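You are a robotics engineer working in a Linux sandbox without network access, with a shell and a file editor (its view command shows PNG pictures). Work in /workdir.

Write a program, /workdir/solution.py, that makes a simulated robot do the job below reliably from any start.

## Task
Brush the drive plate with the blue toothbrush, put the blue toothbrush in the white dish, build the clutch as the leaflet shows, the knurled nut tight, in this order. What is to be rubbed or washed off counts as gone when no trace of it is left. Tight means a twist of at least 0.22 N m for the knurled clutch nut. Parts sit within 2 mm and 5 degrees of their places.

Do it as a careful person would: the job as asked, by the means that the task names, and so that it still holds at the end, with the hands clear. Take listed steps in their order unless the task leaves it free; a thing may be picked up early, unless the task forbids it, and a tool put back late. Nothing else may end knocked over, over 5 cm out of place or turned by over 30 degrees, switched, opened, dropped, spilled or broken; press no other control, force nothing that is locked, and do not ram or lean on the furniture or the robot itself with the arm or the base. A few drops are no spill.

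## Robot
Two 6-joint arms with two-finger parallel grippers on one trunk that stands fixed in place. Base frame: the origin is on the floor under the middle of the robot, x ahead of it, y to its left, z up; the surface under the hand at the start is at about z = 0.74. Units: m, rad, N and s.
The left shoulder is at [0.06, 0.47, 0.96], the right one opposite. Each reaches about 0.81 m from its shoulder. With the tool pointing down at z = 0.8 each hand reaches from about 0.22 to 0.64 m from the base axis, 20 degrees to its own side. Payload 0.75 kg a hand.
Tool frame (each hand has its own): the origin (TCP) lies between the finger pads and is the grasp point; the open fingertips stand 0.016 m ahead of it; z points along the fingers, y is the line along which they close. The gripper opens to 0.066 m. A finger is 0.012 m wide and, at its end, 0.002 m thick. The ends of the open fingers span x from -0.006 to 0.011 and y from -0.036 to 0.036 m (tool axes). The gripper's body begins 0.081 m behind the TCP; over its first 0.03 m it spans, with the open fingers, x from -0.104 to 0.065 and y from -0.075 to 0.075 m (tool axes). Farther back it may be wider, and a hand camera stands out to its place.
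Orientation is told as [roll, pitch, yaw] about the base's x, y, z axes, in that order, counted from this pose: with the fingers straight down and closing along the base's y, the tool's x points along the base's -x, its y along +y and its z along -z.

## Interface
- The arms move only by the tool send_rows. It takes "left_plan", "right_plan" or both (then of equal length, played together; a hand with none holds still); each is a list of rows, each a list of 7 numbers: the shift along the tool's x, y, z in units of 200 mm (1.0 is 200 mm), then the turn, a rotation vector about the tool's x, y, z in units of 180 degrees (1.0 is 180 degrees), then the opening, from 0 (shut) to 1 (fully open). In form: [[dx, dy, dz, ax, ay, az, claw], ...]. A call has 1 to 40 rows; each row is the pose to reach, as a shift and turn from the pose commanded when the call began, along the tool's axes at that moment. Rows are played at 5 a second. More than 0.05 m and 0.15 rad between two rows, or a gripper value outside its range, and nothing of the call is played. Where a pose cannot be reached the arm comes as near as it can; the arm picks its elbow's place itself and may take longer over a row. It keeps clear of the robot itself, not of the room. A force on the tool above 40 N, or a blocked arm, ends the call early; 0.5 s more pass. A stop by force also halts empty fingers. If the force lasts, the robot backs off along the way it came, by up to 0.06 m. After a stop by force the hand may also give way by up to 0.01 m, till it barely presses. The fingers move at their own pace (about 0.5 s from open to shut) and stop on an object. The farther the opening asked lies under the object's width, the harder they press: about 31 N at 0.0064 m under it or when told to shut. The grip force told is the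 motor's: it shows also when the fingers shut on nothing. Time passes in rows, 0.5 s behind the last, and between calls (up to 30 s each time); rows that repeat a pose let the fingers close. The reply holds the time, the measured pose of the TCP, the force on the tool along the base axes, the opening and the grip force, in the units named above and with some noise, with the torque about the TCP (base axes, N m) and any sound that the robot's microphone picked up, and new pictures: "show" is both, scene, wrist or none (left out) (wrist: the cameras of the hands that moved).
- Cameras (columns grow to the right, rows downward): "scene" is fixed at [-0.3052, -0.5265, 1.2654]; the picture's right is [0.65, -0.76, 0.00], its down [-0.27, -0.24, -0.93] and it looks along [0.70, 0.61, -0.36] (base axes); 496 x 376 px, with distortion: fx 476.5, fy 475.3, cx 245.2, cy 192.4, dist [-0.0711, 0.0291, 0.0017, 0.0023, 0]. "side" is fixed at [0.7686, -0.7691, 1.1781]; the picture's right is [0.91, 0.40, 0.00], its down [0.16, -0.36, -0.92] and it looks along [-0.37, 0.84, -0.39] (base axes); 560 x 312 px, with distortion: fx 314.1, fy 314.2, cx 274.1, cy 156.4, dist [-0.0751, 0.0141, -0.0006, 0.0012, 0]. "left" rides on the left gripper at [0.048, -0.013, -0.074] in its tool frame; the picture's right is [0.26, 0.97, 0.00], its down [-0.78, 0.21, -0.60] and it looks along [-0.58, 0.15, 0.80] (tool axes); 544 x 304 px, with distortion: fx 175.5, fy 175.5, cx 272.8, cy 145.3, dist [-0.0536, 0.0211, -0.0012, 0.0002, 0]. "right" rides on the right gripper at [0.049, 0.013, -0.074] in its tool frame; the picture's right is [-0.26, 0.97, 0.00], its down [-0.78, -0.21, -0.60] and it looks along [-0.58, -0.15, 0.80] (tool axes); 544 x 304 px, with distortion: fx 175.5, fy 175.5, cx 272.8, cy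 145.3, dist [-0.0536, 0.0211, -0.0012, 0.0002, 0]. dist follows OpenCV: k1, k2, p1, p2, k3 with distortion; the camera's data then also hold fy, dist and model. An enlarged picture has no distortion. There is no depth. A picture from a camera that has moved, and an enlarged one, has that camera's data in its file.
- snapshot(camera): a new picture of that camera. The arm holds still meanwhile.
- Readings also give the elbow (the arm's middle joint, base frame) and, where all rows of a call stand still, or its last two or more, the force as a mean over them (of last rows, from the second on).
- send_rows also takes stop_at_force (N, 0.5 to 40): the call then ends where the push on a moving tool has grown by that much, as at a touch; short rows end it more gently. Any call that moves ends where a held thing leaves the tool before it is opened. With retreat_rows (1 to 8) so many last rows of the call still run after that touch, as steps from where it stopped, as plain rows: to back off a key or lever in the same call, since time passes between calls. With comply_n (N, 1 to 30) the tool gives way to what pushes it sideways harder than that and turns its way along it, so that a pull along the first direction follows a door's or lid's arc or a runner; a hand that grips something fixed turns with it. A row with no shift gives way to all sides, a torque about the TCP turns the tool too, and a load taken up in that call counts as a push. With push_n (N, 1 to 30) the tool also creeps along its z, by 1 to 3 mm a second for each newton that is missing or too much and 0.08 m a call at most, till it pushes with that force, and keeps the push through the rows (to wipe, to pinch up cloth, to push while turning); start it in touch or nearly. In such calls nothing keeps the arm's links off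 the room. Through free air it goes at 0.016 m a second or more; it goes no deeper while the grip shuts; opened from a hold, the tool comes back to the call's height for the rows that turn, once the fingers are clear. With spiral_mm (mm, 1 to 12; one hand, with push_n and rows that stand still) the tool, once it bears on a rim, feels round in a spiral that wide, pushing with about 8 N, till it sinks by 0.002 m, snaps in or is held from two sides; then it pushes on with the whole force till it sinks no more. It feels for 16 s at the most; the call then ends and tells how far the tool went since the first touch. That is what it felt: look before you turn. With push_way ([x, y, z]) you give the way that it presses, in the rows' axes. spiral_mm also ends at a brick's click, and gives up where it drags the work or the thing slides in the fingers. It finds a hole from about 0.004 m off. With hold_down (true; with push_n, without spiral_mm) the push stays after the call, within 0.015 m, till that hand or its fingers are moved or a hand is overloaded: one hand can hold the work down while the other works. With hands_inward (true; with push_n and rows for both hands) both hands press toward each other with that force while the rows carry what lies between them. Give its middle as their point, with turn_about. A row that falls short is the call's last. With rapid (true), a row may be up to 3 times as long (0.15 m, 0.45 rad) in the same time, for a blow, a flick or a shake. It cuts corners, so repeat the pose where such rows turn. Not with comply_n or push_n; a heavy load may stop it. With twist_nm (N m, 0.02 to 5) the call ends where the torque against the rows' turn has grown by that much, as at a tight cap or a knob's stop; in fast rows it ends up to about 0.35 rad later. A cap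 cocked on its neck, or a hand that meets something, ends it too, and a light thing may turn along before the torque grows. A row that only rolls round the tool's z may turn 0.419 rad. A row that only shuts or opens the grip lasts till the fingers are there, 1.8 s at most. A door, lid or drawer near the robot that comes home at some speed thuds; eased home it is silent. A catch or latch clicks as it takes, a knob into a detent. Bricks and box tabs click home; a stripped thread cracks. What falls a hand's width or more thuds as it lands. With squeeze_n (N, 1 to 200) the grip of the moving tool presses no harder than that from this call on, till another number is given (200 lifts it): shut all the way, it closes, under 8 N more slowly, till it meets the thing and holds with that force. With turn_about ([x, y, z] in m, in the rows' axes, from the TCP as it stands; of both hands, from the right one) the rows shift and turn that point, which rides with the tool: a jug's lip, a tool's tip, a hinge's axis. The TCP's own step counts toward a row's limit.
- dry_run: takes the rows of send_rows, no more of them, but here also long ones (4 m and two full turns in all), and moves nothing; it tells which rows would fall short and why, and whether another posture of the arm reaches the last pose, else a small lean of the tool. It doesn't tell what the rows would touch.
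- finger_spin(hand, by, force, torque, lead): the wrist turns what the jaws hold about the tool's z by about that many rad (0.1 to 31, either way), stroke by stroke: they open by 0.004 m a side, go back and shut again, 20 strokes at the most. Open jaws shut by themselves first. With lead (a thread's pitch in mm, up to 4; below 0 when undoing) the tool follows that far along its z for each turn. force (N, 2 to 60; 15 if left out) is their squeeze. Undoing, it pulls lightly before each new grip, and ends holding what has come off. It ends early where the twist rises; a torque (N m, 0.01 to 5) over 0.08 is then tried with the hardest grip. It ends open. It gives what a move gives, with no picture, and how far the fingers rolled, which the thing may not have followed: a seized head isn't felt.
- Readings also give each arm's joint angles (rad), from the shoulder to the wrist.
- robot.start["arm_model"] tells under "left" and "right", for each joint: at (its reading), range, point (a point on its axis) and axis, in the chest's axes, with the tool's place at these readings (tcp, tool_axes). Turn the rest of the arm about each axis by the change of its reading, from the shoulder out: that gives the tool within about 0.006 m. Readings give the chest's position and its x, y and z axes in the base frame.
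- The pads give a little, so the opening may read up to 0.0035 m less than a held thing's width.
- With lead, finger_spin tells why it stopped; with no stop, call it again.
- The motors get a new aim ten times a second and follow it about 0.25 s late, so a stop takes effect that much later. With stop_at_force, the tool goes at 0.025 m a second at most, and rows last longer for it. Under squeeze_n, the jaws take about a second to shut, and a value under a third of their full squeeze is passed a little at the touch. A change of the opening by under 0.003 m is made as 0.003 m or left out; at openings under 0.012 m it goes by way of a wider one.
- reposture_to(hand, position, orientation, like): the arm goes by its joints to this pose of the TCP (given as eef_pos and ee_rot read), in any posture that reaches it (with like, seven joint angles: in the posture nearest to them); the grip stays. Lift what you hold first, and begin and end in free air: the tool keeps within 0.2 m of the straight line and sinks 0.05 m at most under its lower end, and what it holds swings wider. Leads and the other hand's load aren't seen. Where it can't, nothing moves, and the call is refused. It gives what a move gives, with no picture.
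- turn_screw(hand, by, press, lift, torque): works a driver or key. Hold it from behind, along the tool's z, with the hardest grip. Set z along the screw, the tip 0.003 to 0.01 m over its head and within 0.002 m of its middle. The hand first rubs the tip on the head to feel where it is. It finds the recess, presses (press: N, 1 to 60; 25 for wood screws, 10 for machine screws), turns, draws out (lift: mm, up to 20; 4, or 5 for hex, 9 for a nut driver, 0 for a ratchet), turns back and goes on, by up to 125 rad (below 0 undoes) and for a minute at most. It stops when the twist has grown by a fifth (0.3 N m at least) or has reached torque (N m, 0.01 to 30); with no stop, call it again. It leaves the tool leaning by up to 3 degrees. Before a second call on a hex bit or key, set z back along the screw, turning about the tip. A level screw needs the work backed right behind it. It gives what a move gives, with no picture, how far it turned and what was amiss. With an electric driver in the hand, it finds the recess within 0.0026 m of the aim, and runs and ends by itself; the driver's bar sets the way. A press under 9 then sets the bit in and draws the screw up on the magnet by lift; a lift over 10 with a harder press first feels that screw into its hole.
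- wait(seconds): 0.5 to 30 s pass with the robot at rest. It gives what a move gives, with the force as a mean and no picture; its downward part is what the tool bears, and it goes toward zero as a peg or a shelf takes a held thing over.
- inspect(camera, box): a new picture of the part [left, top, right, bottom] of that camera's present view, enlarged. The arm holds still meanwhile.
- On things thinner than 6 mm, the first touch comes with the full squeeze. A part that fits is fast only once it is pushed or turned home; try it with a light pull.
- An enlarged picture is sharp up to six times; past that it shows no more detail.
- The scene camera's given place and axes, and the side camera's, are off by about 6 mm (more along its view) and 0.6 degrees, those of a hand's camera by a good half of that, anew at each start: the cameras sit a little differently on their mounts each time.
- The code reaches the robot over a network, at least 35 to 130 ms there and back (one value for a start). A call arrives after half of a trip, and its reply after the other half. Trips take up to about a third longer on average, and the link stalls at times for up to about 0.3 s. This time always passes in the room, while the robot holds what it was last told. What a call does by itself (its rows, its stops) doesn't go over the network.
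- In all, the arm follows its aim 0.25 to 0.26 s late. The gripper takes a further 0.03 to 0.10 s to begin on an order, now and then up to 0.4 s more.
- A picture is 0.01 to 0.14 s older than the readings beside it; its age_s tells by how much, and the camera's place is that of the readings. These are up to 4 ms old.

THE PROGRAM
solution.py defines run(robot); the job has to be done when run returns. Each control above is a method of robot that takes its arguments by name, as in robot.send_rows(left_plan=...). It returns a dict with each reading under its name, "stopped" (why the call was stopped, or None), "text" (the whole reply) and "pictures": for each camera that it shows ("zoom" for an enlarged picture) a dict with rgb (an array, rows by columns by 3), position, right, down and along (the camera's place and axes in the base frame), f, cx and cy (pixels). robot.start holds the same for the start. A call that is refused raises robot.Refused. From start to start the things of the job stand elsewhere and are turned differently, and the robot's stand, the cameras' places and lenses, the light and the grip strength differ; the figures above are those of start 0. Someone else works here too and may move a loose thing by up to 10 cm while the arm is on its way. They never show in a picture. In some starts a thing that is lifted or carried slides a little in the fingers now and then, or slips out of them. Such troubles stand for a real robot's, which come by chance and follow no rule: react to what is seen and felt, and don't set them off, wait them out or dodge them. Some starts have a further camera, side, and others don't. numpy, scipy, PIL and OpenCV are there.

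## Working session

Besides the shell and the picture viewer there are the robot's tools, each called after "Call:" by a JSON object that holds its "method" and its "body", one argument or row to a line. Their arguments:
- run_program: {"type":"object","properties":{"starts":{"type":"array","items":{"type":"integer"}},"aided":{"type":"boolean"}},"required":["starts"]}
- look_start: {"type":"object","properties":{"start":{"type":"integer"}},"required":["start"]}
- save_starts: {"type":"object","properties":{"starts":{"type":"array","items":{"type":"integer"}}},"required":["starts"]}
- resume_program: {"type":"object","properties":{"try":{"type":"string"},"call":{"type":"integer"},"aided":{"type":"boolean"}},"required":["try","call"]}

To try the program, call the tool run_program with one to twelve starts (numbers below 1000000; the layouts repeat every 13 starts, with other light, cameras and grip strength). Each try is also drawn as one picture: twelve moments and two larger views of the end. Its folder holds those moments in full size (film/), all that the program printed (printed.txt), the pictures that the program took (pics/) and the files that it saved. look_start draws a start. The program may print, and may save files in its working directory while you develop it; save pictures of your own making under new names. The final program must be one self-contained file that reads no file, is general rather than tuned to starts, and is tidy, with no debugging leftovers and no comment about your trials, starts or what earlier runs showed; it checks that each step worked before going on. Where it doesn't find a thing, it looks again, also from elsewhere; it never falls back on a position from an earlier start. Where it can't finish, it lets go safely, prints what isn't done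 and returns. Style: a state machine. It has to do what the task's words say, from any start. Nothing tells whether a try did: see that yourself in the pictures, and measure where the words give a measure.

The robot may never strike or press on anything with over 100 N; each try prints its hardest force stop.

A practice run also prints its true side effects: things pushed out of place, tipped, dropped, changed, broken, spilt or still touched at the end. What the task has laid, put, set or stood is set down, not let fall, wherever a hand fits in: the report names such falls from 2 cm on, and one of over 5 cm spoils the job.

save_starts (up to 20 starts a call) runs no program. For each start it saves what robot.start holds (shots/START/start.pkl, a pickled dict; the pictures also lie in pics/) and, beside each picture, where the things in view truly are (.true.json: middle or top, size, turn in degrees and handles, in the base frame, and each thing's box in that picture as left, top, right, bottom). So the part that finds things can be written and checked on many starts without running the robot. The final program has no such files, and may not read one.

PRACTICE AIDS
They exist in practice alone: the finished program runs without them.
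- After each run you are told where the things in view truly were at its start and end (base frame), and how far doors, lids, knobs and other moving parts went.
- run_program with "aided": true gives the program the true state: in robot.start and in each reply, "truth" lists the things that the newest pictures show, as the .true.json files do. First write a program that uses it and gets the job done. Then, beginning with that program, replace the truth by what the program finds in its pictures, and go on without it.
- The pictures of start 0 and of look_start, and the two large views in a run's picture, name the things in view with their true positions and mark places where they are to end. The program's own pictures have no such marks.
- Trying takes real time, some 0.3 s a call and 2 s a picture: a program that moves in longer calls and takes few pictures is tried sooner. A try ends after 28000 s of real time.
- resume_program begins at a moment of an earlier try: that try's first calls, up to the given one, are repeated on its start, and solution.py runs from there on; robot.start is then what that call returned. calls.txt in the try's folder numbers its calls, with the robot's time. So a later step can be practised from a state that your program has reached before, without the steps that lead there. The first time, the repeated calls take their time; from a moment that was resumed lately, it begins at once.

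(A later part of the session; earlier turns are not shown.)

```bash
cd /workdir && cat src/a_geom.py src/b_kin.py src/c_shape.py src/d_parts.py
```

```text
import cv2
import numpy as np
from scipy.spatial.transform import Rotation

MM = 1e-3
DEG = np.pi / 180
UP = np.array([0.0, 0.0, 1.0])
FINGERS_DOWN = np.diag([-1.0, 1.0, -1.0])


# ----------------------------------------------------------------------------- poses

def rot(vector):
    return cv2.Rodrigues(np.asarray(vector, float))[0]


def rotvec(matrix):
    return Rotation.from_matrix(matrix[:3, :3]).as_rotvec()


def pose(place=(0, 0, 0), axes=None):
    T = np.eye(4)
    T[:3, 3] = place
    if axes is not None:
        T[:3, :3] = axes
    return T


def flat(x, y, z, yaw=0.0):
    return pose((x, y, z), rot(UP * yaw))


def inv(T):
    return pose(-T[:3, :3].T @ T[:3, 3], T[:3, :3].T)


def move(T, points):
    return np.asarray(points) @ T[:3, :3].T + T[:3, 3]


def shifted(T, shift):
    return pose(T[:3, 3] + shift, T[:3, :3])


def nudge(step):
    """The pose that shifts by step[:3] and turns by step[3:]."""
    return pose(step[:3], rot(step[3:]))


def step_of(T):
    return np.r_[T[:3, 3], rotvec(T)]


def carry(T):
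    """The matrix that takes a small step from the frame T to the frame that T is given in."""
    R = T[:3, :3]
    return np.block([[R, np.cross(T[:3, 3], R.T).T], [np.zeros((3, 3)), R]])


def yaw_of(T):
    return np.arctan2(T[1, 0], T[0, 0])


def tilt_of(T):
    return np.arccos(np.clip(abs(T[2, 2]), 0, 1))


def wrap(angle, period=2 * np.pi):
    return (angle + period / 2) % period - period / 2


def unit(v):
    return v / np.maximum(np.linalg.norm(v, axis=-1, keepdims=True), 1e-12)


def polar(radius, angle, z=0.0):
    radius, angle, z = np.broadcast_arrays(radius, angle, z)
    return np.stack([radius * np.cos(angle), radius * np.sin(angle), z], -1)


def length(v):
    return float(np.linalg.norm(v))


# ----------------------------------------------------------------------------- kinematics

class Chain:
    """The joints of one arm, from the model that the robot gives of itself."""

    JOINTS = [0, 1, 3, 4, 5, 6]

    def __init__(self, model, chest):
        at = np.array(model["at"])[self.JOINTS]
        self.limits = np.array(model["range"])[self.JOINTS]
        self.axes = unit(np.array(model["axis"])[self.JOINTS])
        self.points = np.array(model["point"])[self.JOINTS] + chest
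        self.tool = pose(np.array(model["tcp"]) + chest,
                         Rotation.from_matrix(np.array(model["tool_axes"]).T).as_matrix())
        self.tool, self.points, self.axes = self.forward(-at)
        self.shoulder = self.points[1]
        self.upper = self.points[2] - self.shoulder
        self.fore = length(self.points[4] - self.points[2])
        self.hand = length(self.tool[:3, 3] - self.points[4])

    def forward(self, q):
        """The tool's pose, and a point on and the axis of each joint."""
        T, points, axes = np.eye(4), [], []
        for angle, point, axis in zip(q, self.points, self.axes):
            points.append(move(T, point))
            axes.append(T[:3, :3] @ axis)
            R = rot(axis * angle)
            T = T @ pose(point - R @ point, R)
        return T @ self.tool, np.array(points), np.array(axes)

    def stretch(self, T):
        """The wrist's distance from the shoulder."""
        return length(T[:3, 3] - self.hand * T[:3, 2] - self.shoulder)

    def inverse(self, T):
        """The joint angles for a pose, with the elbow up and the wrist bent down."""
        w = T[:3, 3] - self.hand * T[:3, 2] - self.shoulder
        a, b, d = length(self.upper), self.fore, length(w)
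        bend = np.arccos(np.clip((d * d - a * a - b * b) / (2 * a * b), -1, 1))
        lean = np.arctan2(self.upper[0], self.upper[2])
        aim = np.arctan2(np.hypot(w[0], w[1]), w[2])
        swing = np.arctan2(w[1], w[0])
        pitch = aim - np.arctan2(b * np.sin(bend), a + b * np.cos(bend)) - lean
        forearm = rot(UP * swing) @ rot([0, pitch + bend + lean, 0])
        M = forearm.T @ T[:3, :3] @ self.tool[:3, :3].T
        q = np.array([swing, pitch, bend + lean, np.arctan2(M[1, 2], M[0, 2]),
                      np.arccos(np.clip(M[2, 2], -1, 1)), np.arctan2(M[2, 1], -M[2, 0])])
        return q * np.sign(self.axes[np.arange(6), [2, 1, 1, 2, 1, 2]])


# ----------------------------------------------------------------------------- shapes

class Shape:
    """The edges and the solid bulk of a part. It is built in mm and used in m."""

    def __init__(self, period=0.0):
        self.period = period            # turn after which it looks the same; 0 if round
        self.rows = np.zeros((0, 11))   # point, tangent, side it is seen from, weight, plain side
        self.walls = []                 # radius, bottom, top: outlines that follow the eye
        self.solids = []                # bore, radius, bottom, top

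    def add(self, points, tangents, side=(0, 0, 0), weight=1.0, plain=0):
        points = np.asarray(points, float) * MM
        columns = [np.broadcast_to(c, points.shape) for c in (points, tangents, side)]
        columns.append(np.tile([weight, plain], (len(points), 1)))
        self.rows = np.r_[self.rows, np.hstack(columns)]

    def ring(self, radius, z, count, side=0, centre=(0, 0, 0), gaps=None, weight=1.0, plain=0):
        """A circle. side: +1 if seen only from outside, -1 if only from across its middle.
        gaps: (number, first angle, width) of the stretches left out.
        plain: +1 if the picture is plain just outside of it, -1 if just inside."""
        angle = (np.arange(count) + 0.5) * 2 * np.pi / count
        if gaps:
            angle = angle[np.abs(wrap(angle - gaps[1], 2 * np.pi / gaps[0])) * radius > gaps[2] / 2]
        self.add(polar(radius, angle, z) + centre, polar(1, angle + np.pi / 2),
                 side * polar(1, angle), weight, plain)

    def line(self, start, end, count, side=(0, 0, 0), turns=(0.0,), weight=1.0, plain=0):
        start, end = np.array(start, float), np.array(end, float)
        points = start + np.outer((np.arange(count) + 0.5) / count, end - start)
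        for turn in turns:
            R = rot(UP * turn)
            self.add(points @ R.T, R @ unit(end - start), R @ np.array(side, float), weight, plain)

    def body(self, bore, radius, bottom, top, wall=0):
        self.solids.append(np.array([bore, radius, bottom, top]) * MM)
        if wall:
            self.walls.append((radius * MM, bottom * MM, top * MM, wall))

    def edges(self, eye):
        """The edges' points, tangents, weights (0 where hidden from the eye) and plain sides."""
        rows = [self.rows]
        for radius, bottom, top, count in self.walls:
            across = np.arccos(min(1.0, radius / max(length(eye[:2]), 1e-6)))
            steep = across < 0.3
            for sign in (-1, 1):
                z = bottom + (top - bottom) * (np.arange(count) + 0.5) / count
                wall = np.zeros((count, 11))
                wall[:, :3] = polar(radius, np.arctan2(eye[1], eye[0]) + sign * across, z)
                wall[:, 5], wall[:, 9] = 1.0, 0.0 if steep else 1.0
                rows.append(wall)
        rows = np.vstack(rows)
        points = rows[:, :3]
        shown = (np.sum((eye - points) * rows[:, 6:9], 1) >= 0) & ~self.hides(points, eye)
        return points, rows[:, 3:6], rows[:, 9] * shown, rows[:, 10]

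    def hides(self, points, eye, grown=-0.25 * MM):
        """Whether the bulk stands between each point and the eye."""
        ray = eye - points
        ray[:, 2] = np.where(np.abs(ray[:, 2]) < 1e-9, 1e-9, ray[:, 2])
        nearest = -np.sum(points[:, :2] * ray[:, :2], 1) / (np.sum(ray[:, :2] ** 2, 1) + 1e-12)
        hidden = np.zeros(len(points), bool)

        def radius_at(t):
            return np.linalg.norm(points[:, :2] + t[:, None] * ray[:, :2], axis=1)

        for bore, radius, bottom, top in self.solids:
            a = (bottom - grown - points[:, 2]) / ray[:, 2]
            b = (top + grown - points[:, 2]) / ray[:, 2]
            enter, leave = np.maximum(np.minimum(a, b), 0), np.minimum(np.maximum(a, b), 1)
            hidden |= ((enter < leave) & (radius_at(np.clip(nearest, enter, leave)) < radius + grown)
                       & (np.maximum(radius_at(enter), radius_at(leave)) > bore - grown))
        return hidden


def spokes(count, first=0.0):
    return first + np.arange(count) * 2 * np.pi / count


# ----------------------------------------------------------------------------- the parts

TABLE = 0.74
REST = 14 * MM                  # height of the wooden rests under the discs
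KEY = -np.pi / 2                # where the jig's key points


HOLES = polar(38.04, spokes(7, -4.0 * DEG)) * MM        # the spring holes, from the keyway on


def jig_shape():
    s, sides, notches = Shape(2 * np.pi), spokes(4), spokes(6, KEY)
    s.line((69.15, -65, 10.2), (69.15, 65, 10.2), 24, (-1, 0, 0), sides)
    s.line((69.15, -65, 0), (69.15, 65, 0), 24, (1, 0, 0), sides)
    for side in sides:
        s.ring(5.25, 14.9, 12, -1, polar(83.35, side + np.pi / 4))
    s.ring(51.3, 45.8, 120, -1)
    s.ring(51.3, 40.2, 120, 1)
    s.ring(29.55, 54.65, 90, -1, gaps=(6, KEY, 9.2))
    s.ring(29.55, 45.8, 90, 1, gaps=(6, KEY, 9.2))
    s.line((25.4, -3, 54.65), (25.4, 3, 54.65), 3, (-1, 0, 0), notches)
    for sign in (1, -1):
        s.line((25.9, 4.1 * sign, 53.65), (28.9, 4.1 * sign, 53.65), 2, (0, sign, 0), notches)
        s.line((29.25, 4.1 * sign, 46.8), (29.25, 4.1 * sign, 52.6), 3, (1, 0, 0), notches)
        s.line((1.6 * sign, -10, 55.6), (1.6 * sign, -10, 66), 4)
    s.ring(7.85, 54.65, 20, 1)
    s.ring(4.95, 102.5, 20)
    s.body(0, 23.2, 10, 40.2)
    s.body(0, 51.3, 40.2, 45.8)
    s.body(0, 29.1, 45.8, 54.65)
    s.body(0, 7.85, 54.65, 88.5, 10)
    s.body(0, 5.85, 88.5, 102.5, 4)
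    return s


def friction_shape():
    s, tabs = Shape(np.pi / 4), spokes(8)
    s.ring(49.45, 3.45, 128)
    s.ring(30.8, 3.45, 96)
    s.line((54.45, -5, 2.6), (54.45, 5, 2.6), 4, (-1, 0, 0), tabs)
    for sign in (1, -1):
        s.line((50.5, 5.95 * sign, 2.6), (54, 5.95 * sign, 2.6), 2, (0, -sign, 0), tabs)
    s.body(30.8, 49.45, 0, 3.45)
    return s


def steel_shape():
    s, teeth = Shape(np.pi / 3), spokes(6)
    s.ring(50, 2.05, 128)
    s.ring(50, 0.5, 128, 1)
    s.ring(30.35, 2.05, 96, gaps=(6, 0, 8.2))
    s.ring(30.35, 0.5, 96, -1, gaps=(6, 0, 8.2))
    s.line((26.65, -2.6, 2.05), (26.65, 2.6, 2.05), 3, turns=teeth)
    for sign in (1, -1):
        s.line((27.1, 3.1 * sign, 2.05), (29.6, 3.1 * sign, 2.05), 2, (0, -sign, 0), teeth)
    s.body(30.35, 50, 0.5, 2.05)
    return s


def plate_shape():
    s, tabs = Shape(2 * np.pi), spokes(8, 16.3 * DEG)
    s.ring(56.85, 6.15, 128, gaps=(8, tabs[0], 17), plain=1)
    s.line((61.2, -5.9, 6.95), (61.2, 5.9, 6.95), 4, (-1, 0, 0), tabs)
    s.line((55.2, -5.9, 6.95), (55.2, 5.9, 6.95), 4, turns=tabs, plain=1)
    for sign in (1, -1):
        s.line((56.2, 6.9 * sign, 6.95), (60.7, 6.9 * sign, 6.95), 3, (0, -sign, 0), tabs)
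    for hole in HOLES:
        s.ring(6.2, 6.15, 20, 0, hole / MM, plain=-1)
    s.ring(2.45, 6.15, 12, 0, polar(49.8, 176.3 * DEG), plain=-1)
    s.ring(9.8, 34.25, 30, gaps=(1, 0, 7), plain=-1)
    s.body(9.8, 13.5, 6.15, 34.25)
    s.body(9.8, 56.85, 3, 6.15)
    return s


def cover_shape():
    s = Shape()
    s.ring(46.55, 3.0, 128, -1)
    s.ring(46.55, 0.85, 128, 1)
    s.ring(20.6, 12.8, 64)
    s.ring(20.6, 3.0, 64, 1)
    s.ring(14.2, 12.8, 48)
    s.body(14.2, 46.55, 0.85, 3.0)
    s.body(14.2, 20.6, 3.0, 12.8, 3)
    return s


def nut_shape():
    s = Shape()
    s.ring(17.5, 14.5, 80, weight=0.5)
    s.ring(17.5, 0.5, 80, 1, weight=0.5)
    s.ring(6.2, 14.5, 40)
    s.body(6.2, 17.5, 0.5, 14.5, 6)
    return s


def spring_shape():
    s = Shape()
    s.ring(5.72, 22.1, 40, -1)
    s.ring(5.72, 0.5, 40, 1)
    s.ring(3.85, 22.1, 30)
    s.body(3.85, 5.76, 0.5, 22.1, 12)
    return s


class Kind:
    """A sort of part: its shape, and the upright cylinder that holds it."""

    def __init__(self, name, shape, radius, height):
        self.name, self.shape, self.radius, self.height = name, shape, radius * MM, height * MM


JIG = Kind("jig", jig_shape(), 99, 104)
FRICTION = Kind("friction disc", friction_shape(), 55, 4)
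STEEL = Kind("steel disc", steel_shape(), 50, 2)
PLATE = Kind("drive plate", plate_shape(), 62, 34)
COVER = Kind("spring cover", cover_shape(), 47, 13)
NUT = Kind("knurled nut", nut_shape(), 18, 14)
SPRING = Kind("spring", spring_shape(), 6, 22)
```

```bash
cd /workdir && cat src/e_view.py src/f_hand.py src/h_map.py
```

```text
# ----------------------------------------------------------------------------- pictures

class View:
    """An enlarged (pinhole) picture. Poses of things are given in its camera's frame."""

    def __init__(self, picture):
        self.rgb = picture["rgb"]
        self.f, self.centre = picture["f"], np.array([picture["cx"], picture["cy"]])
        axes = np.column_stack([picture["right"], picture["down"], picture["along"]])
        self.told = pose(picture["position"], Rotation.from_matrix(axes).as_matrix())
        self.size = np.array(self.rgb.shape[1::-1])
        self.smooth = cv2.GaussianBlur(np.sqrt(self.rgb.astype(np.float32) + 4) * 8, (0, 0), 0.7)
        self.free = np.ones(self.rgb.shape[:2], np.uint8)
        self._slopes = {}

    def pixels(self, points):
        return self.centre + self.f * points[..., :2] / np.maximum(points[..., 2:], 1e-4)

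    def rays(self, pixels):
        pixels = np.asarray(pixels, float)
        return np.concatenate([(pixels - self.centre) / self.f, np.ones_like(pixels[..., :1])], -1)

    def open_at(self, pixels, border=3):
        inside = np.all((pixels > border) & (pixels < self.size - 1 - border), -1)
        index = np.clip(np.round(pixels), 0, self.size - 1).astype(int)
        return inside & (self.free[index[..., 1], index[..., 0]] > 0)

    def sample(self, pixels, image=None):
        pixels = pixels.astype(np.float32)
        return cv2.remap(self.smooth if image is None else image, pixels[..., 0], pixels[..., 1],
                         cv2.INTER_LINEAR, borderMode=cv2.BORDER_REPLICATE)

    def outline(self, shape, T, others=()):
        """The visible edge points of a shape: points, pixels, normals, weights, plain sides."""
        points, tangents, weight, plain = shape.edges(inv(T)[:3, 3])
        points, tangents = move(T, points), tangents @ T[:3, :3].T
        pixels = self.pixels(points)
        along = self.pixels(points + 1e-4 * tangents) - pixels
        seen = np.linalg.norm(along, axis=1) * points[:, 2] / (self.f * 1e-4)
        weight = weight * self.open_at(pixels) * np.minimum(1, 1.5 * seen) * (points[:, 2] > 0.02)
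        for other, place in others:
            back = inv(place)
            weight = weight * ~other.hides(move(back, points), back[:3, 3], 0.4 * MM)
        return points, pixels, unit(along)[:, ::-1] * [-1, 1], weight, plain

    def edges_across(self, pixels, normals, plain, reach):
        """Offsets along the normals at which the picture has an edge, and their strengths."""
        offsets = np.arange(-reach - 6.5, reach + 6.6, 0.5)
        tangents = normals[:, ::-1] * [1, -1]
        line = pixels[:, None] + offsets[:, None] * normals[:, None]
        profile = sum(self.sample(line + side * tangents[:, None]) for side in (-2, -1, 0, 1, 2)) / 5
        slope = np.linalg.norm(profile[:, 3:] - profile[:, :-3], axis=2) / 1.5
        before, here, after = slope[:, 10:-12], slope[:, 11:-11], slope[:, 12:-10]
        peak = (here > before) & (here >= after)
        fine = 0.25 * (before - after) / np.minimum(before - 2 * here + after, -1e-6)
        mean = cv2.blur(slope, (7, 1))
        beside = np.where(plain[:, None] > 0, mean[:, 19:-3], mean[:, 3:-19]) * np.abs(plain[:, None])
        return (offsets[12:-13] + 0.25 + np.clip(fine, -0.3, 0.3),
                peak * here ** 2 / (here ** 2 + EDGE_SLOPE ** 2 + (5 * beside) ** 2))

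    def slopes(self, blur):
        """For each of eight directions, how strongly an edge runs across it near each pixel."""
        if blur not in self._slopes:
            image = cv2.GaussianBlur(self.smooth, (0, 0), 0.7)
            gx, gy = (cv2.Sobel(image, cv2.CV_32F, *d) / 8 for d in ((1, 0), (0, 1)))
            total = np.sum(gx * gx + gy * gy, 2)
            maps = []
            for angle in np.arange(8) * np.pi / 8:
                across = np.sum((gx * np.cos(angle) + gy * np.sin(angle)) ** 2, 2)
                strength = (2 * across - total).clip(0) / (total + EDGE_SLOPE ** 2)
                strength = np.where(self.free > 0, strength, 0.15).astype(np.float32)
                maps.append(cv2.GaussianBlur(strength, (0, 0), blur)
                            - 0.6 * cv2.GaussianBlur(strength, (0, 0), 4 * blur + 4))
            self._slopes[blur] = np.array(maps)
        return self._slopes[blur]

    def match(self, shape, T, reach, others=(), blur=1.0):
        """The best score of the shape's outline within reach pixels, and the pose there."""
        _, pixels, normals, weight, _ = self.outline(shape, T, others)
        use = weight > 0
        if use.sum() < 6:
            return -1.0, T
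        reach = int(reach)
        maps = np.pad(self.slopes(blur), ((0, 0), (reach, reach), (reach, reach)))
        bins = np.round(np.arctan2(normals[:, 1], normals[:, 0]) * 8 / np.pi).astype(int) % 8
        score = np.zeros((2 * reach + 1, 2 * reach + 1), np.float32)
        for (u, v), k, w in zip(np.round(pixels[use]).astype(int), bins[use], weight[use]):
            score += w * maps[k, v:v + 2 * reach + 1, u:u + 2 * reach + 1]
        v, u = np.unravel_index(np.argmax(score), score.shape)
        middle = np.average(pixels[use], 0, weight[use])
        old, new = unit(self.rays(middle)), unit(self.rays(middle + [u - reach, v - reach]))
        return float(score[v, u] / weight.sum()), pose(axes=rot(np.cross(old, new))) @ T


EDGE_SLOPE = 3.0


class Fit:
    """A fitted pose, with the share of the outline found and the information it carries."""

    def __init__(self, T, share, count, information):
        self.T, self.share, self.count, self.information = T, share, count, information


def refine(shape, T, sights, spread, reach=6.0, anchor=None):
    """Fit the pose T of a shape to its edges in one or more pictures.

    sights: (view, pose of T's frame in that camera, [(hiding shape, pose in T's frame)]).
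    spread: how far the pose may lie from the anchor, along and about the shape's own axes.
    """
    anchor = T if anchor is None else anchor
    prior = np.diag(1 / np.square(spread)) if np.ndim(spread) == 1 else np.linalg.inv(spread)
    widths = [w for w in (reach / 2, reach / 3) if w > 1.6] + [1.6, 1.0, 0.7]
    share = count = 0.0
    information = np.zeros((6, 6))
    for width in widths:
        found = []
        for view, frame, others in sights:
            placed = frame @ T
            points, pixels, normals, weight, plain = view.outline(
                shape, placed, [(s, frame @ P) for s, P in others])
            use = weight > 0
            if not use.any():
                continue
            points, normals = points[use], normals[use]
            push = np.c_[normals, -np.sum(normals * points[:, :2], 1) / points[:, 2]]
            push = (push * view.f / points[:, 2:]) @ placed[:3, :3]
            jacobian = np.c_[push, np.cross(move(inv(placed), points), push)]
            found.append((jacobian, weight[use],
                          *view.edges_across(pixels[use], normals, plain[use], np.ceil(2.5 * width))))
        if not found:
            return Fit(T, 0.0, 0.0, information)
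        jacobian, weight, offsets, strength = (np.concatenate(part) for part in zip(*found))
        step, away = np.zeros(6), step_of(inv(anchor) @ T)
        for _ in range(6):
            miss = offsets - (jacobian @ step)[:, None]
            belief = strength * np.exp(-0.5 * (miss / width) ** 2)
            total = belief.sum(1)
            trust = weight * total / (total + 0.15) / (2 * width) ** 2
            target = np.sum(belief * offsets, 1) / (total + 1e-9)
            information = jacobian.T @ (jacobian * trust[:, None])
            step = np.linalg.solve(information + prior, jacobian.T @ (trust * target) - prior @ away)
        T = T @ nudge(step)
        near = np.max(strength * (np.abs(miss) < 1.0), 1) > 0.3
        count = float(weight @ near)
        share = count / weight.sum()
    return Fit(T, share, count, information)


# ----------------------------------------------------------------------------- the hand

OPENING = 66 * MM
TIP = np.array([3.2, 0.0, 16.0]) * MM       # middle of the fingertips' ends, in the tool frame


def finger_corners(width, side):
    """Corners of a finger's front part: four at the tip, then four farther back."""
    corners = np.array([[-1.8, -0.1, 16], [8.2, -0.1, 16], [8.2, 1.57, 16], [-1.8, 1.57, 16],
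                        [-14.8, 3.5, -21.5], [15.7, 3.5, -21.5], [15.7, 18.7, -21.5],
                        [-14.8, 18.7, -21.5]]) * MM
    return (corners + [0, width / 2, 0]) * [1, side, 1]


def finger_shape(width, mount):
    """The outline of both fingers as their camera sees it."""
    shape = Shape(2 * np.pi)
    for side in (1, -1):
        corners = finger_corners(width, side)
        seen = move(inv(mount), corners)
        hull = cv2.convexHull((seen[:, :2] / seen[:, 2:]).astype(np.float32), returnPoints=False)
        for a, b in zip(hull.ravel(), np.roll(hull.ravel(), -1)):
            if min(a, b) < 4:
                shape.line(corners[a] / MM, corners[b] / MM, 8 if max(a, b) < 4 else 24, plain=0)
    return shape


def mask_fingers(view, width, mount, margin=1.0 * MM):
    """Strike the fingers out of a picture from their camera."""
    for side in (1, -1):
        corners = finger_corners(width, side)
        back = corners[4:] + 0.9 * (corners[4:] - corners[:4]) + [0, side * 8 * MM, 0]
        seen = move(inv(mount), np.r_[corners, back])
        hull = cv2.convexHull(np.round(view.pixels(seen).clip(-2e4, 2e4)).astype(np.int32))
        cv2.fillConvexPoly(view.free, hull, 0)
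    size = 2 * int(margin * view.f / 0.1 + 1.5) + 1
    view.free = cv2.erode(view.free, cv2.getStructuringElement(cv2.MORPH_ELLIPSE, (size, size)))


# ----------------------------------------------------------------------------- self-calibration

class Spot:
    """Where a part lies flat and at rest: x, y and yaw are found, z is known."""

    def __init__(self, T):
        self.place, self.z = np.array([T[0, 3], T[1, 3], yaw_of(T)]), T[2, 3]

    @property
    def T(self):
        return flat(self.place[0], self.place[1], self.z, self.place[2])


class Calibration:
    """Finds the arms' errors and the parts' places together, from all that was seen."""

    JOINT_NOISE = np.array([0.03, 0.03, 0.04, 0.1, 0.1, 0.1]) * DEG

    def __init__(self, arms):
        self.arms, self.spots, self.sightings = list(arms), [], []
        self.count = len(Arm.ERROR_SPREAD)
        self.weight = {arm: np.diag(Arm.ERROR_SPREAD ** -2) for arm in self.arms}
        self.mean = {arm: np.zeros(self.count) for arm in self.arms}
        self.solve()

    def columns(self, owner):
        if owner in self.arms:
            return self.arms.index(owner) * self.count + np.arange(self.count)
        return len(self.arms) * self.count + 3 * self.spots.index(owner) + np.arange(3)

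    def add_mount(self, arm, fit):
        """Take in a fit of the fingers, which gives the tool's pose in the camera."""
        back = carry(inv(fit.T))
        information = back.T @ fit.information @ back
        information = loosened(information, np.diag(np.r_[np.full(3, 0.1 * MM), np.full(3, 0.1 * DEG)] ** 2))
        weight = self.weight[arm][11:, 11:]
        measured = step_of(inv(arm.told_mount) @ inv(fit.T))
        self.mean[arm][11:] = np.linalg.solve(weight + information,
                                              weight @ self.mean[arm][11:] + information @ measured)
        weight += information
        self.solve()

    def noise(self, by_joint, camera, T):
        """The scatter of a part's pose, in its own frame, that no calibration takes away."""
        by_joint = carry(inv(T)) @ by_joint * self.JOINT_NOISE
        depth = np.r_[(inv(T) @ camera)[:3, 3] * 0.003, 0, 0, 0]
        return (by_joint @ by_joint.T + np.outer(depth, depth)
                + np.diag(np.r_[np.full(3, 0.15 * MM), np.full(3, 0.1 * DEG)] ** 2))

    def doubt(self, view, T, spot=None):
        """The covariance, in its own frame, of a part's pose as foretold for a picture."""
        camera, by_joint, by_error = view.arm.camera_at(view.q)
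        jacobian, columns = -carry(inv(T)) @ by_error, self.columns(view.arm)
        if spot in self.spots:
            jacobian, columns = np.c_[jacobian, self.by_place(T)], np.r_[columns, self.columns(spot)]
        return (jacobian @ self.covariance[np.ix_(columns, columns)] @ jacobian.T
                + self.noise(by_joint, camera, T))

    @staticmethod
    def by_place(T):
        jacobian = np.zeros((6, 3))
        jacobian[:3, :2], jacobian[5, 2] = T[:2, :3].T, 1.0
        return jacobian

    def add(self, view, spot, fit):
        if spot not in self.spots:
            self.spots.append(spot)
        camera, by_joint, _ = view.arm.camera_at(view.q)
        information = loosened(fit.information, self.noise(by_joint, camera, spot.T))
        self.sightings.append((view.arm, view.q, spot, fit.T, information))

    def solve(self, rounds=3):
        size = len(self.arms) * self.count + 3 * len(self.spots)
        for _ in range(rounds):
            normal, pull = np.eye(size) * 25.0, np.zeros(size)
            for arm in self.arms:
                own = self.columns(arm)
                normal[np.ix_(own, own)] += self.weight[arm]
                pull[own] += self.weight[arm] @ (self.mean[arm] - arm.errors)
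            self.misses = []
            for arm, q, spot, seen, information in self.sightings:
                camera, _, by_error = arm.camera_at(q)
                T = spot.T
                miss = step_of(inv(camera @ seen) @ T)
                self.misses.append(miss)
                jacobian = np.c_[-carry(inv(T)) @ by_error, self.by_place(T)]
                weighted = jacobian.T @ information / np.sqrt(1 + miss @ information @ miss / 16)
                own = np.r_[self.columns(arm), self.columns(spot)]
                normal[np.ix_(own, own)] += weighted @ jacobian
                pull[own] -= weighted @ miss
            self.covariance = np.linalg.inv(normal)
            step = self.covariance @ pull
            for arm in self.arms:
                arm.errors += step[self.columns(arm)]
            for spot in self.spots:
                spot.place += step[self.columns(spot)]
            if np.abs(step).max() < 3e-4:
                break


def loosened(information, noise):
    """The information that is left when noise with this covariance is added."""
    return information @ np.linalg.inv(np.eye(6) + noise @ information)
```

```bash
cd /workdir && cat src/g_arm.py exp/dev.py exp/rig.py exp/e3.py
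```

```text
# ----------------------------------------------------------------------------- the arms

class Arm:
    """One arm: its readings, the errors found in them, and its moves.

    Poses are true ones. `errors` holds the joints' offsets (6), the base's shift and
    tilt (5) and the camera's place on its mount (6).
    """

    ERROR_SPREAD = np.r_[np.array([1.2, 1, 1, 4, 1.5, 4]) * DEG, np.array([3, 3, 4]) * MM,
                         np.full(2, 0.3 * DEG), np.full(3, 3 * MM), np.full(3, 0.4 * DEG)]
    PLAY = np.array([0.09, 0.72, 0.36, 0.08, 0.15, 0.1]) * DEG    # lag of each joint by friction
    SAG = np.array([0, -0.5, 0.05, 0, -0.18, 0]) * DEG            # and by the arm's weight
    STRETCH = 0.594

    def __init__(self, robot, name):
        self.robot, self.name = robot, name
        start = robot.start
        self.chain = Chain(start["arm_model"][name], np.array(start["chest position"]).round(2))
        self.lens = start["pictures"][name]
        self.read(start)
        self.told_mount = inv(self.told) @ View(self.lens).told
        self.errors = np.zeros(len(self.ERROR_SPREAD))
        self.claw = min(1.0, self.width / OPENING + 0.01)
        self.lag = np.c_[self.SAG, self.PLAY]           # per joint: steady part, part by direction
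        self.lag_doubt = np.array([np.diag([0.5 * DEG, 0.25 * p]) ** 2 for p in self.PLAY])
        self.side = np.zeros(6)                         # which way each joint last went
        self.aim, self.goal = self.told, self.q

    def read(self, reply):
        axes = Rotation.from_euler("xyz", reply[self.name + "_ee_rot"]).as_matrix() @ FINGERS_DOWN
        self.told = pose(reply[self.name + "_eef_pos"], axes)
        self.q = self.chain.inverse(self.told)
        self.width = reply[self.name + "_width"]
        self.force = np.array(reply[self.name + "_wrist_force"])
        self.torque = np.array(reply[self.name + "_torque"])
        self.reply = reply

    # -- the calibrated model

    @property
    def base(self):
        foot = self.chain.shoulder
        return pose(foot) @ nudge(np.r_[self.errors[6:11], 0]) @ pose(-foot)

    @property
    def mount(self):
        return self.told_mount @ nudge(self.errors[11:])

    def tool_at(self, q):
        return self.base @ self.chain.forward(q + self.errors[:6])[0]

    @property
    def tool(self):
        return self.tool_at(self.q)

    def joints_for(self, T):
        return self.chain.inverse(inv(self.base) @ T) - self.errors[:6]

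    def camera_at(self, q):
        """The camera's pose, and its twist about the origin per joint angle and per error."""
        T, points, axes = self.chain.forward(q + self.errors[:6])
        camera = self.base @ T @ self.mount
        by_joint = np.c_[np.cross(points, axes), axes].T
        by_base = carry(pose(self.chain.shoulder))[:, :5]
        return camera, by_joint, np.c_[by_joint, by_base, carry(camera)]

    def reaches(self, T, stretch=STRETCH):
        told = inv(self.base) @ T
        if not 0.17 < self.chain.stretch(told) < stretch:
            return False
        q = self.chain.inverse(told) - self.errors[:6]
        return bool(np.all((q > self.chain.limits[:, 0] + 0.05) & (q < self.chain.limits[:, 1] - 0.05))
                    and q[4] > 0.25 and abs(q[3]) < 1.3)

    # -- moves

    def send(self, route, claws=None, learn=False, **options):
        """Play joint angles as rows, each led by the lag that its joints will have."""
        claws = np.broadcast_to(self.claw if claws is None else claws, len(route))
        rows, begin = [], self.goal
        for index, (q, claw) in enumerate(zip(route, claws)):
            self.side = np.clip(self.side + (q - self.goal) / (0.06 * DEG), -1, 1)
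            self.goal, self.claw = q, float(np.clip(claw, 0, 1))
            aim = self.chain.forward(q + self.lag[:, 0] + self.lag[:, 1] * self.side)[0]
            step = step_of(inv(self.aim) @ aim)
            rows.append([*(step[:3] / 0.2).tolist(), *(step[3:] / np.pi).tolist(), self.claw])
            if len(rows) == 40 or length(step[3:]) > 2.6 or index == len(route) - 1:
                self.read(self.robot.send_rows(**{self.name + "_plan": rows}, **options))
                self.aim, rows = aim, []
                if self.reply["stopped"]:
                    self.resume()
                    return False
        if learn:
            self.learn(length(self.goal - begin))
        return True

    def resume(self):
        """Take up from the readings after the robot has moved the arm by itself."""
        self.side, self.goal = np.zeros(6), self.q
        self.aim = self.chain.forward(self.q + self.lag[:, 0])[0]

    def learn(self, travel):
        """Correct the joints' lags by how far they came to rest from their goal."""
        for j, miss in enumerate(self.goal - self.q):
            doubt, h = self.lag_doubt[j], np.array([1.0, self.side[j]])
            doubt[0, 0] += (0.1 * DEG) ** 2 * (0.5 + 10 * travel)
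            gain = doubt @ h / (h @ doubt @ h + (0.13 * DEG) ** 2)
            self.lag[j] += gain * np.clip(miss, -2 * DEG, 2 * DEG)
            doubt -= np.outer(gain, h @ doubt)
        self.lag[:, 1] = np.clip(self.lag[:, 1], 0.3 * self.PLAY, 2 * self.PLAY)

    def line(self, T, step=20 * MM, start=None):
        """Joint angles along a straight line of the tool."""
        start = self.tool_at(self.goal) if start is None else start
        shift, turn = T[:3, 3] - start[:3, 3], rotvec(T @ inv(start))
        count = int(np.ceil(max(length(shift) / step, length(turn) / (4 * step), 1)))
        return [self.joints_for(pose(start[:3, 3] + shift * t, rot(turn * t) @ start[:3, :3]))
                for t in np.arange(1, count + 1) / count]

    def sweep(self, q, start=None):
        """Joint angles along a straight line of the joints."""
        start = self.goal if start is None else start
        count = int(np.ceil(max(np.abs(q - start) @ [0.75, 0.75, 0.5, 0.2, 0.2, 0] / 0.035,
                                np.abs(q - start).sum() / 0.12, 1)))
        return list(start + np.outer(np.arange(1, count + 1) / count, q - start))

    def slide(self, T, step=20 * MM, hold=1, **options):
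        route = self.line(T, step)
        return self.send(route + route[-1:] * hold, **options)

    def settle(self, T, within=0.5 * MM, tries=5, back=8 * MM):
        """Come down to a pose again and again until the hand rests there closely enough."""
        for attempt in range(tries):
            above = shifted(T, UP * back)
            route = self.line(above) if attempt or self.tool[2, 3] < above[2, 3] - MM else []
            route += route[-1:] + self.line(T, 6 * MM if route else 12 * MM, above if route else None)
            if not self.send(route + route[-1:], learn=True):
                return False
            miss = move(self.tool, TIP) - move(T, TIP)
            print('   settle', miss * 1e3)
            if length(miss[:2]) < within * (1 + 0.25 * attempt) and abs(miss[2]) < 3 * within:
                break
        return True

    def raised(self, T, height):
        """The joint angles nearest to this pose with the fingertips at this height or above."""
        lift = max(0.0, height - move(T, TIP)[2])
        inward = unit(np.r_[(self.chain.shoulder - T[:3, 3])[:2], 0])
        for pull in np.arange(0, 0.2, 0.005):
            high = shifted(T, UP * lift + inward * pull)
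            if self.chain.stretch(high) < self.STRETCH + 5 * MM:
                break
        return high

    def travel(self, T, height):
        """Go up, across with the fingertips at this height, and down to a pose."""
        here = self.tool_at(self.goal)
        start, end = self.raised(here, height), self.raised(T, height)
        route = self.line(start)
        route += self.sweep(self.joints_for(end), route[-1])
        route += self.line(T, start=end)
        return self.send(route + route[-1:], learn=True)

    def grip(self, width, rows=4, **options):
        return self.send([self.goal] * rows, width / OPENING, **options)

    # -- pictures

    def look(self, points=None, margin=0.1, zoom=6.0):
        """A picture from the hand's camera, enlarged round points given in the camera's frame."""
        size = np.array(self.lens["rgb"].shape[1::-1], float)
        low, span = np.zeros(2), size
        if points is not None:
            xy = points[:, :2] / np.maximum(points[:, 2:], 0.02)
            square = np.minimum(np.sum(xy ** 2, 1, keepdims=True), 3)
            xy *= 1 + self.lens["dist"][0] * square + self.lens["dist"][1] * square ** 2
            pixels = np.clip(xy * self.lens["f"] + [self.lens["cx"], self.lens["cy"]], 0, size)
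            span = size * np.clip(np.max(np.ptp(pixels, axis=0) / size) * (1 + margin), 1 / zoom, 1)
            low = np.clip((pixels.min(0) + pixels.max(0) - span) / 2, 0, size - span)
        box = [int(v) for v in np.round(np.r_[low, low + span])]
        view = View(self.robot.inspect(camera=self.name, box=box)["pictures"]["zoom"])
        view.arm, view.q = self, self.chain.inverse(view.told @ inv(self.told_mount))
        return view


import pickle, time
JIGS={0:(.524,.23),1:(.63,.063),2:(.47,.17),3:(.59,.114),4:(.46,.167),5:(.508,.22),6:(.478,.107),7:(.516,.103),8:(.52,.11),9:(.518,.122),10:(.49,.10),11:(.52,.17),12:(.52,.213)}
PLATES={0:376,1:462,2:371,3:454,4:346,5:409,6:339,7:358,8:406,9:402,10:337,11:414,12:358}
np.set_printoptions(precision=2,suppress=True,linewidth=170)
def truth(reply,name): return [t for t in reply['truth'] if t['name']==name] if isinstance(reply['truth'],list) else [t for t in reply['truth']['things'] if t['name']==name]
def true_pose(t): return flat(t['centre'][0],t['centre'][1],t['foot_top_z'][0],t['yaw']*DEG)
def layout_of(robot):
    p=truth(robot.start,'drive plate')[0]; k=[k for k in PLATES if abs(PLATES[k]-p['centre'][0]*1e3)<1.1]
    return k[0] if len(k)==1 else (7 if p['centre'][1]<0 else 12)
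def leaning(yaw,tilt): return rot(UP*yaw)@rot([0,-tilt,0])@FINGERS_DOWN
def mm(T): return np.r_[T[:3,3]*1e3,rotvec(T)/DEG]
import builtins
_out=open('out.txt','w')
def print(*a,**k): builtins.print(*a,**k,file=_out,flush=True)

PAD=np.array([[-1.8,16],[8.2,16],[15.7,-21.5],[-14.8,-21.5]])*MM
def grasp(tilt,low,band,offset=0.):
    """tool pose in the part frame (yaw 0)"""
    R=leaning(0,tilt); P=np.c_[PAD[:,0],np.zeros(4),PAD[:,1]]@R.T; P[:,2]+=low-P[:,2].min(); xs=[]
    for a,b in zip(P,np.roll(P,-1,0)):
        if (a[2]-band)*(b[2]-band)<0: xs.append(a[0]+(b[0]-a[0])*(band-a[2])/(b[2]-a[2]))
    return pose((-np.mean(xs),offset,low-(np.c_[PAD[:,0],np.zeros(4),PAD[:,1]]@R.T)[:,2].min()),R)
class Part:
    def __init__(s,kind,T): s.kind=kind; s.T=T; s.spot=Spot(T)
class Rig:
    def __init__(s,robot):
        s.robot=robot; s.L,s.R=Arm(robot,'left'),Arm(robot,'right'); s.cal=Calibration([s.L,s.R]); s.lay=layout_of(robot); s.log=[]; s.n=0
        s.jig=Part(JIG,flat(*JIGS[s.lay],TABLE)); s.truth=robot.start
    def parts(s,name,kind): return [Part(kind,true_pose(t)) for t in truth(s.truth,name)]
    def keep(s,tag,v,items=()):
        im=cv2.resize(v.rgb[:,:,::-1],None,fx=1,fy=1)
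        for sh,T,col in items:
            _,px,_,w,_=v.outline(sh,T)
            for u in px[w>0][::2]: cv2.circle(im,tuple(np.round(u*16).astype(int)),10,col,-1,cv2.LINE_AA,4)
        s.n+=1; cv2.imwrite('d%03d_%s.png'%(s.n,tag.replace(' ','')),im)
        s.log.append(dict(tag=tag,hand=v.arm.name,rgb=v.rgb,f=v.f,c=v.centre,told=v.told,q=v.q,width=v.arm.width,M=v.arm.mount,cam=v.arm.tool_at(v.q)@v.arm.mount,Ts=[i[1] for i in items]))
    def save(s): pickle.dump(s.log,open('log.pkl','wb'))
    def tell(s,*names):
        r=s.robot.snapshot(camera='scene'); s.truth=r
        for n in names: print('  TRUTH',n,[(np.round((np.array(t['centre'])-[*s.jig.T[:2,3],TABLE])*1e3).tolist(),t['yaw'],t['tilt']) for t in truth(r,n) if length(np.array(t['centre'][:2])-s.jig.T[:2,3])<.07])
    def fingers(s,arm):
        for w in (.04,.066):
            arm.grip(w); sh=finger_shape(arm.width,arm.mount); T=inv(arm.mount)
            v=arm.look(move(T,sh.rows[:,:3]),.25); _,T1=v.match(sh,T,v.f*.08,blur=1.5)
            f=refine(sh,pose(T1[:3,3],T[:3,:3]),[(v,np.eye(4),[])],[.004]*3+[.01]*3,10,anchor=T)
            if f.share>.6: s.cal.add_mount(arm,f)
            else: print('fingers?',f.share)
    def sight(s,arm,part,others=(),learn=True):
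        kind,spot,cal=part.kind,part.spot,s.cal; new=spot not in cal.spots and not getattr(part,'seen',0)
        cam=arm.tool@arm.mount; pts=move(inv(cam)@part.T,np.r_[polar(min(kind.radius,.085),spokes(12),0),polar(kind.radius*.3,spokes(4),kind.height)])
        v=arm.look(pts,(3 if kind is SPRING else .9) if new else .25); mask_fingers(v,arm.width,arm.mount); cam=arm.tool_at(v.q)@arm.mount; T=inv(cam)@(spot.T if spot in cal.spots else part.T)
        P=cal.doubt(v,spot.T,spot)
        if spot not in cal.spots: P=P+np.diag(np.r_[.01,.01,0,0,0,.1]**2)*(1 if new else .02)
        sd=np.sqrt(np.diag(P)); reach=min(90,4+3*max(sd[:2])*v.f/T[2,3]); oth=[(sh,inv(cam)@W) for sh,W in others]
        sc,T1=max((v.match(kind.shape,pose(T[:3,3]*sc,T[:3,:3])@flat(0,0,0,y*DEG),reach,oth,blur=1.2) for sc in ((.94,.97,1,1.03,1.06) if sd[2]>.003 else (1,)) for y in((-6,-3,0,3,6) if sd[5]>.03 and kind.shape.period else (0,))),key=lambda t:t[0])
        big=kind.radius>.03
        f=refine(kind.shape,T1,[(v,np.eye(4),oth)],P*9+np.diag(np.r_[.003,.003,.003,.02,.02,.02]**2) if big and learn else P,8 if new else 4,anchor=T)
        print(' sight',kind.name,'%.2f %.2f %d'%(sc,f.share,f.count),'innov',mm(inv(T)@f.T)); s.keep(kind.name,v,[(kind.shape,f.T,(0,255,255))])
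        if f.share>.45:
            if big and learn:
                cal.add(v,spot,f); cal.solve(5); cam=arm.tool_at(v.q)@arm.mount; T=inv(cam)@spot.T
                f=refine(kind.shape,f.T,[(v,np.eye(4),oth)],cal.doubt(v,spot.T,spot),2,anchor=T)
            W=cam@f.T; part.T=flat(*W[:3,3],yaw_of(W)); part.seen=1
        return f
    def in_hand(s,arm,kind,G,spread=(1.5,1.5,1,2,2,2),others=()):
        T=inv(arm.mount)@inv(G); v=arm.look(move(T,np.r_[polar(kind.radius,spokes(12),0),polar(kind.radius*.3,spokes(4),kind.height)]),.3 if kind.radius>.01 else 1.); mask_fingers(v,arm.width,arm.mount)
        cam=arm.tool_at(v.q)@arm.mount; oth=[(sh,inv(cam)@W) for sh,W in others]
        sc,T1=v.match(kind.shape,T,4+.003*v.f/T[2,3],oth,blur=1.2)
        f=refine(kind.shape,T1,[(v,np.eye(4),oth)],np.r_[np.array(spread[:3])*MM,np.array(spread[3:])*DEG],6,anchor=T)
        print(' in hand',kind.name,'%.2f %.2f %d'%(sc,f.share,f.count),'innov',mm(inv(T)@f.T),'width',arm.width); s.keep('held'+kind.name,v,[(kind.shape,f.T,(0,255,255))])
        return inv(arm.mount@f.T)
    def view_pose(s,arm,point,dist,turn,lean):
        home=np.arctan2(*(point-arm.chain.shoulder)[1::-1])
        for lean in np.arange(lean,1,.05):
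            R=rot(polar(lean,home-np.pi/2))@leaning(home+turn,0); ray=unit(R@np.array([-.3,-arm.mount[1,3]*5,1.]))
            T=pose(point-ray*dist-R@arm.mount[:3,3],R)
            if arm.reaches(T): return T
        print('no view pose')
    def calibrate(s,arm,part,dist):
        for turn,lean,d in((0,0,1.1),(1.2,.3,1),(-1.2,.15,1),(0,.6,1),(-.3,.1,.9)):
            arm.travel(s.view_pose(arm,part.T[:3,3]+UP*part.kind.height*.3,dist*d,turn,lean),.88); s.sight(arm,part)
    def pick(s,arm,part,G,opening,squeeze=200,hover=.03):
        arm.claw=opening/OPENING
        arm.travel(s.view_pose(arm,part.T[:3,3],.16,0,0),.87); s.sight(arm,part)
        arm.travel(shifted(part.T@G,UP*hover),.8); s.sight(arm,part)
        top=part.kind.height-move(G,TIP)[2]+.006
        arm.settle(shifted(part.T@G,UP*top),.8*MM,3); T=part.T@G
        arm.slide(T,6*MM); print('  at grasp',(move(arm.tool,TIP)-move(T,TIP))*1e3,arm.force)
        arm.grip(0,6,squeeze_n=squeeze); G=inv(part.T)@arm.tool; print('  closed',(move(arm.tool,TIP)-move(T,TIP))*1e3,arm.width,arm.reply[arm.name+'_gripper_force'])
        arm.slide(shifted(T,UP*.035),6*MM); print('  lifted',arm.width,arm.reply['stopped'])
        return s.in_hand(arm,part.kind,G)
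    def home_yaw(s,arm,T): return np.arctan2(*(T[:3,3]-arm.chain.shoulder)[1::-1])

def run(robot):
    g=Rig(robot); L,R=g.L,g.R
    try: body(g,L,R)
    finally: g.save()
def touch(g,arm,x,y,tilt=0):
    arm.grip(.02); G=grasp(tilt,0,.002); T=flat(x,y,TABLE,g.home_yaw(arm,flat(x,y,0)))@G
    arm.travel(shifted(T,UP*.01),.87); out=[]
    for d in(.003,-.002,-.006,-.012): arm.slide(shifted(T,UP*d),3*MM); out.append('%.1f(F %.1f)'%((move(arm.tool,TIP)-move(T,TIP))[2]*1e3,arm.force[2]))
    print('touch',tilt,out); arm.slide(shifted(T,UP*.03))
def disc(g,arm,part,level,low,tilt=0):
    k=part.kind; mid=(40.1 if k is FRICTION else 40.2)*MM
    yaw=g.home_yaw(arm,part.T)-yaw_of(part.T); first=np.pi/8 if k is FRICTION else np.pi/6
    yaw=yaw-wrap(yaw+np.pi/2-first,k.shape.period)
    G=flat(0,0,0,yaw)@grasp(tilt,low,max(low,0)/2+k.height/2,mid)
    G=g.pick(arm,part,G,.032)
    want=g.home_yaw(arm,g.jig.T)-yaw; a=want-wrap(want-KEY-yaw_of(g.jig.T),k.shape.period)
    def goal(z): return shifted(flat(*g.jig.T[:3,3],a),UP*z)@G
    arm.travel(goal(.068),.865); G=g.in_hand(arm,k,G,(.5,.5,.5,1,1,1),[(JIG.shape,g.jig.T)])
    g.sight(arm,g.jig,[(k.shape,arm.tool@inv(G))]+g.stack)
    arm.settle(goal(.060),.4*MM)
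    for z in(.054,.046):
        arm.slide(goal(z),3*MM); print('  down',mm(inv(flat(*g.jig.T[:3,3],a))@arm.tool@inv(G)),arm.force)
    G=g.in_hand(arm,k,G,(1,1,1,3,3,3),[(JIG.shape,g.jig.T)]); print('  held at',mm(inv(flat(*g.jig.T[:3,3],a))@arm.tool@inv(G)))
    g.tell(k.name)
    arm.slide(shifted(goal(0),UP*(arm.tool[2,3]-goal(0)[2,3])),3*MM)
    arm.grip(arm.width+.005); g.tell(k.name); arm.slide(goal(.085),4*MM); g.tell(k.name)
    part.T=flat(*g.jig.T[:2,3],TABLE+level,a); part.spot=Spot(part.T); arm.grip(.066); g.sight(arm,part,[(JIG.shape,g.jig.T)],False); g.stack.append((k.shape,part.T))
def body(g,L,R):
    R.travel(pose((.33,-.42,.9),leaning(.3,0)),.95); g.stack=[]
    L.travel(pose((.38,.42,.9),leaning(0,0)),.9); g.fingers(L); g.calibrate(L,g.jig,.23)
    F=g.parts('friction disc',FRICTION); S=g.parts('steel disc',STEEL)[0]
    disc(g,L,F[0],.046,0)
    touch(g,L,.45,.43); touch(g,L,.45,.43,.5); touch(g,L,.45,.43,-.4)
    disc(g,L,S,.0495,-.0005,.42)
    disc(g,L,F[1],.0515,.001)
```

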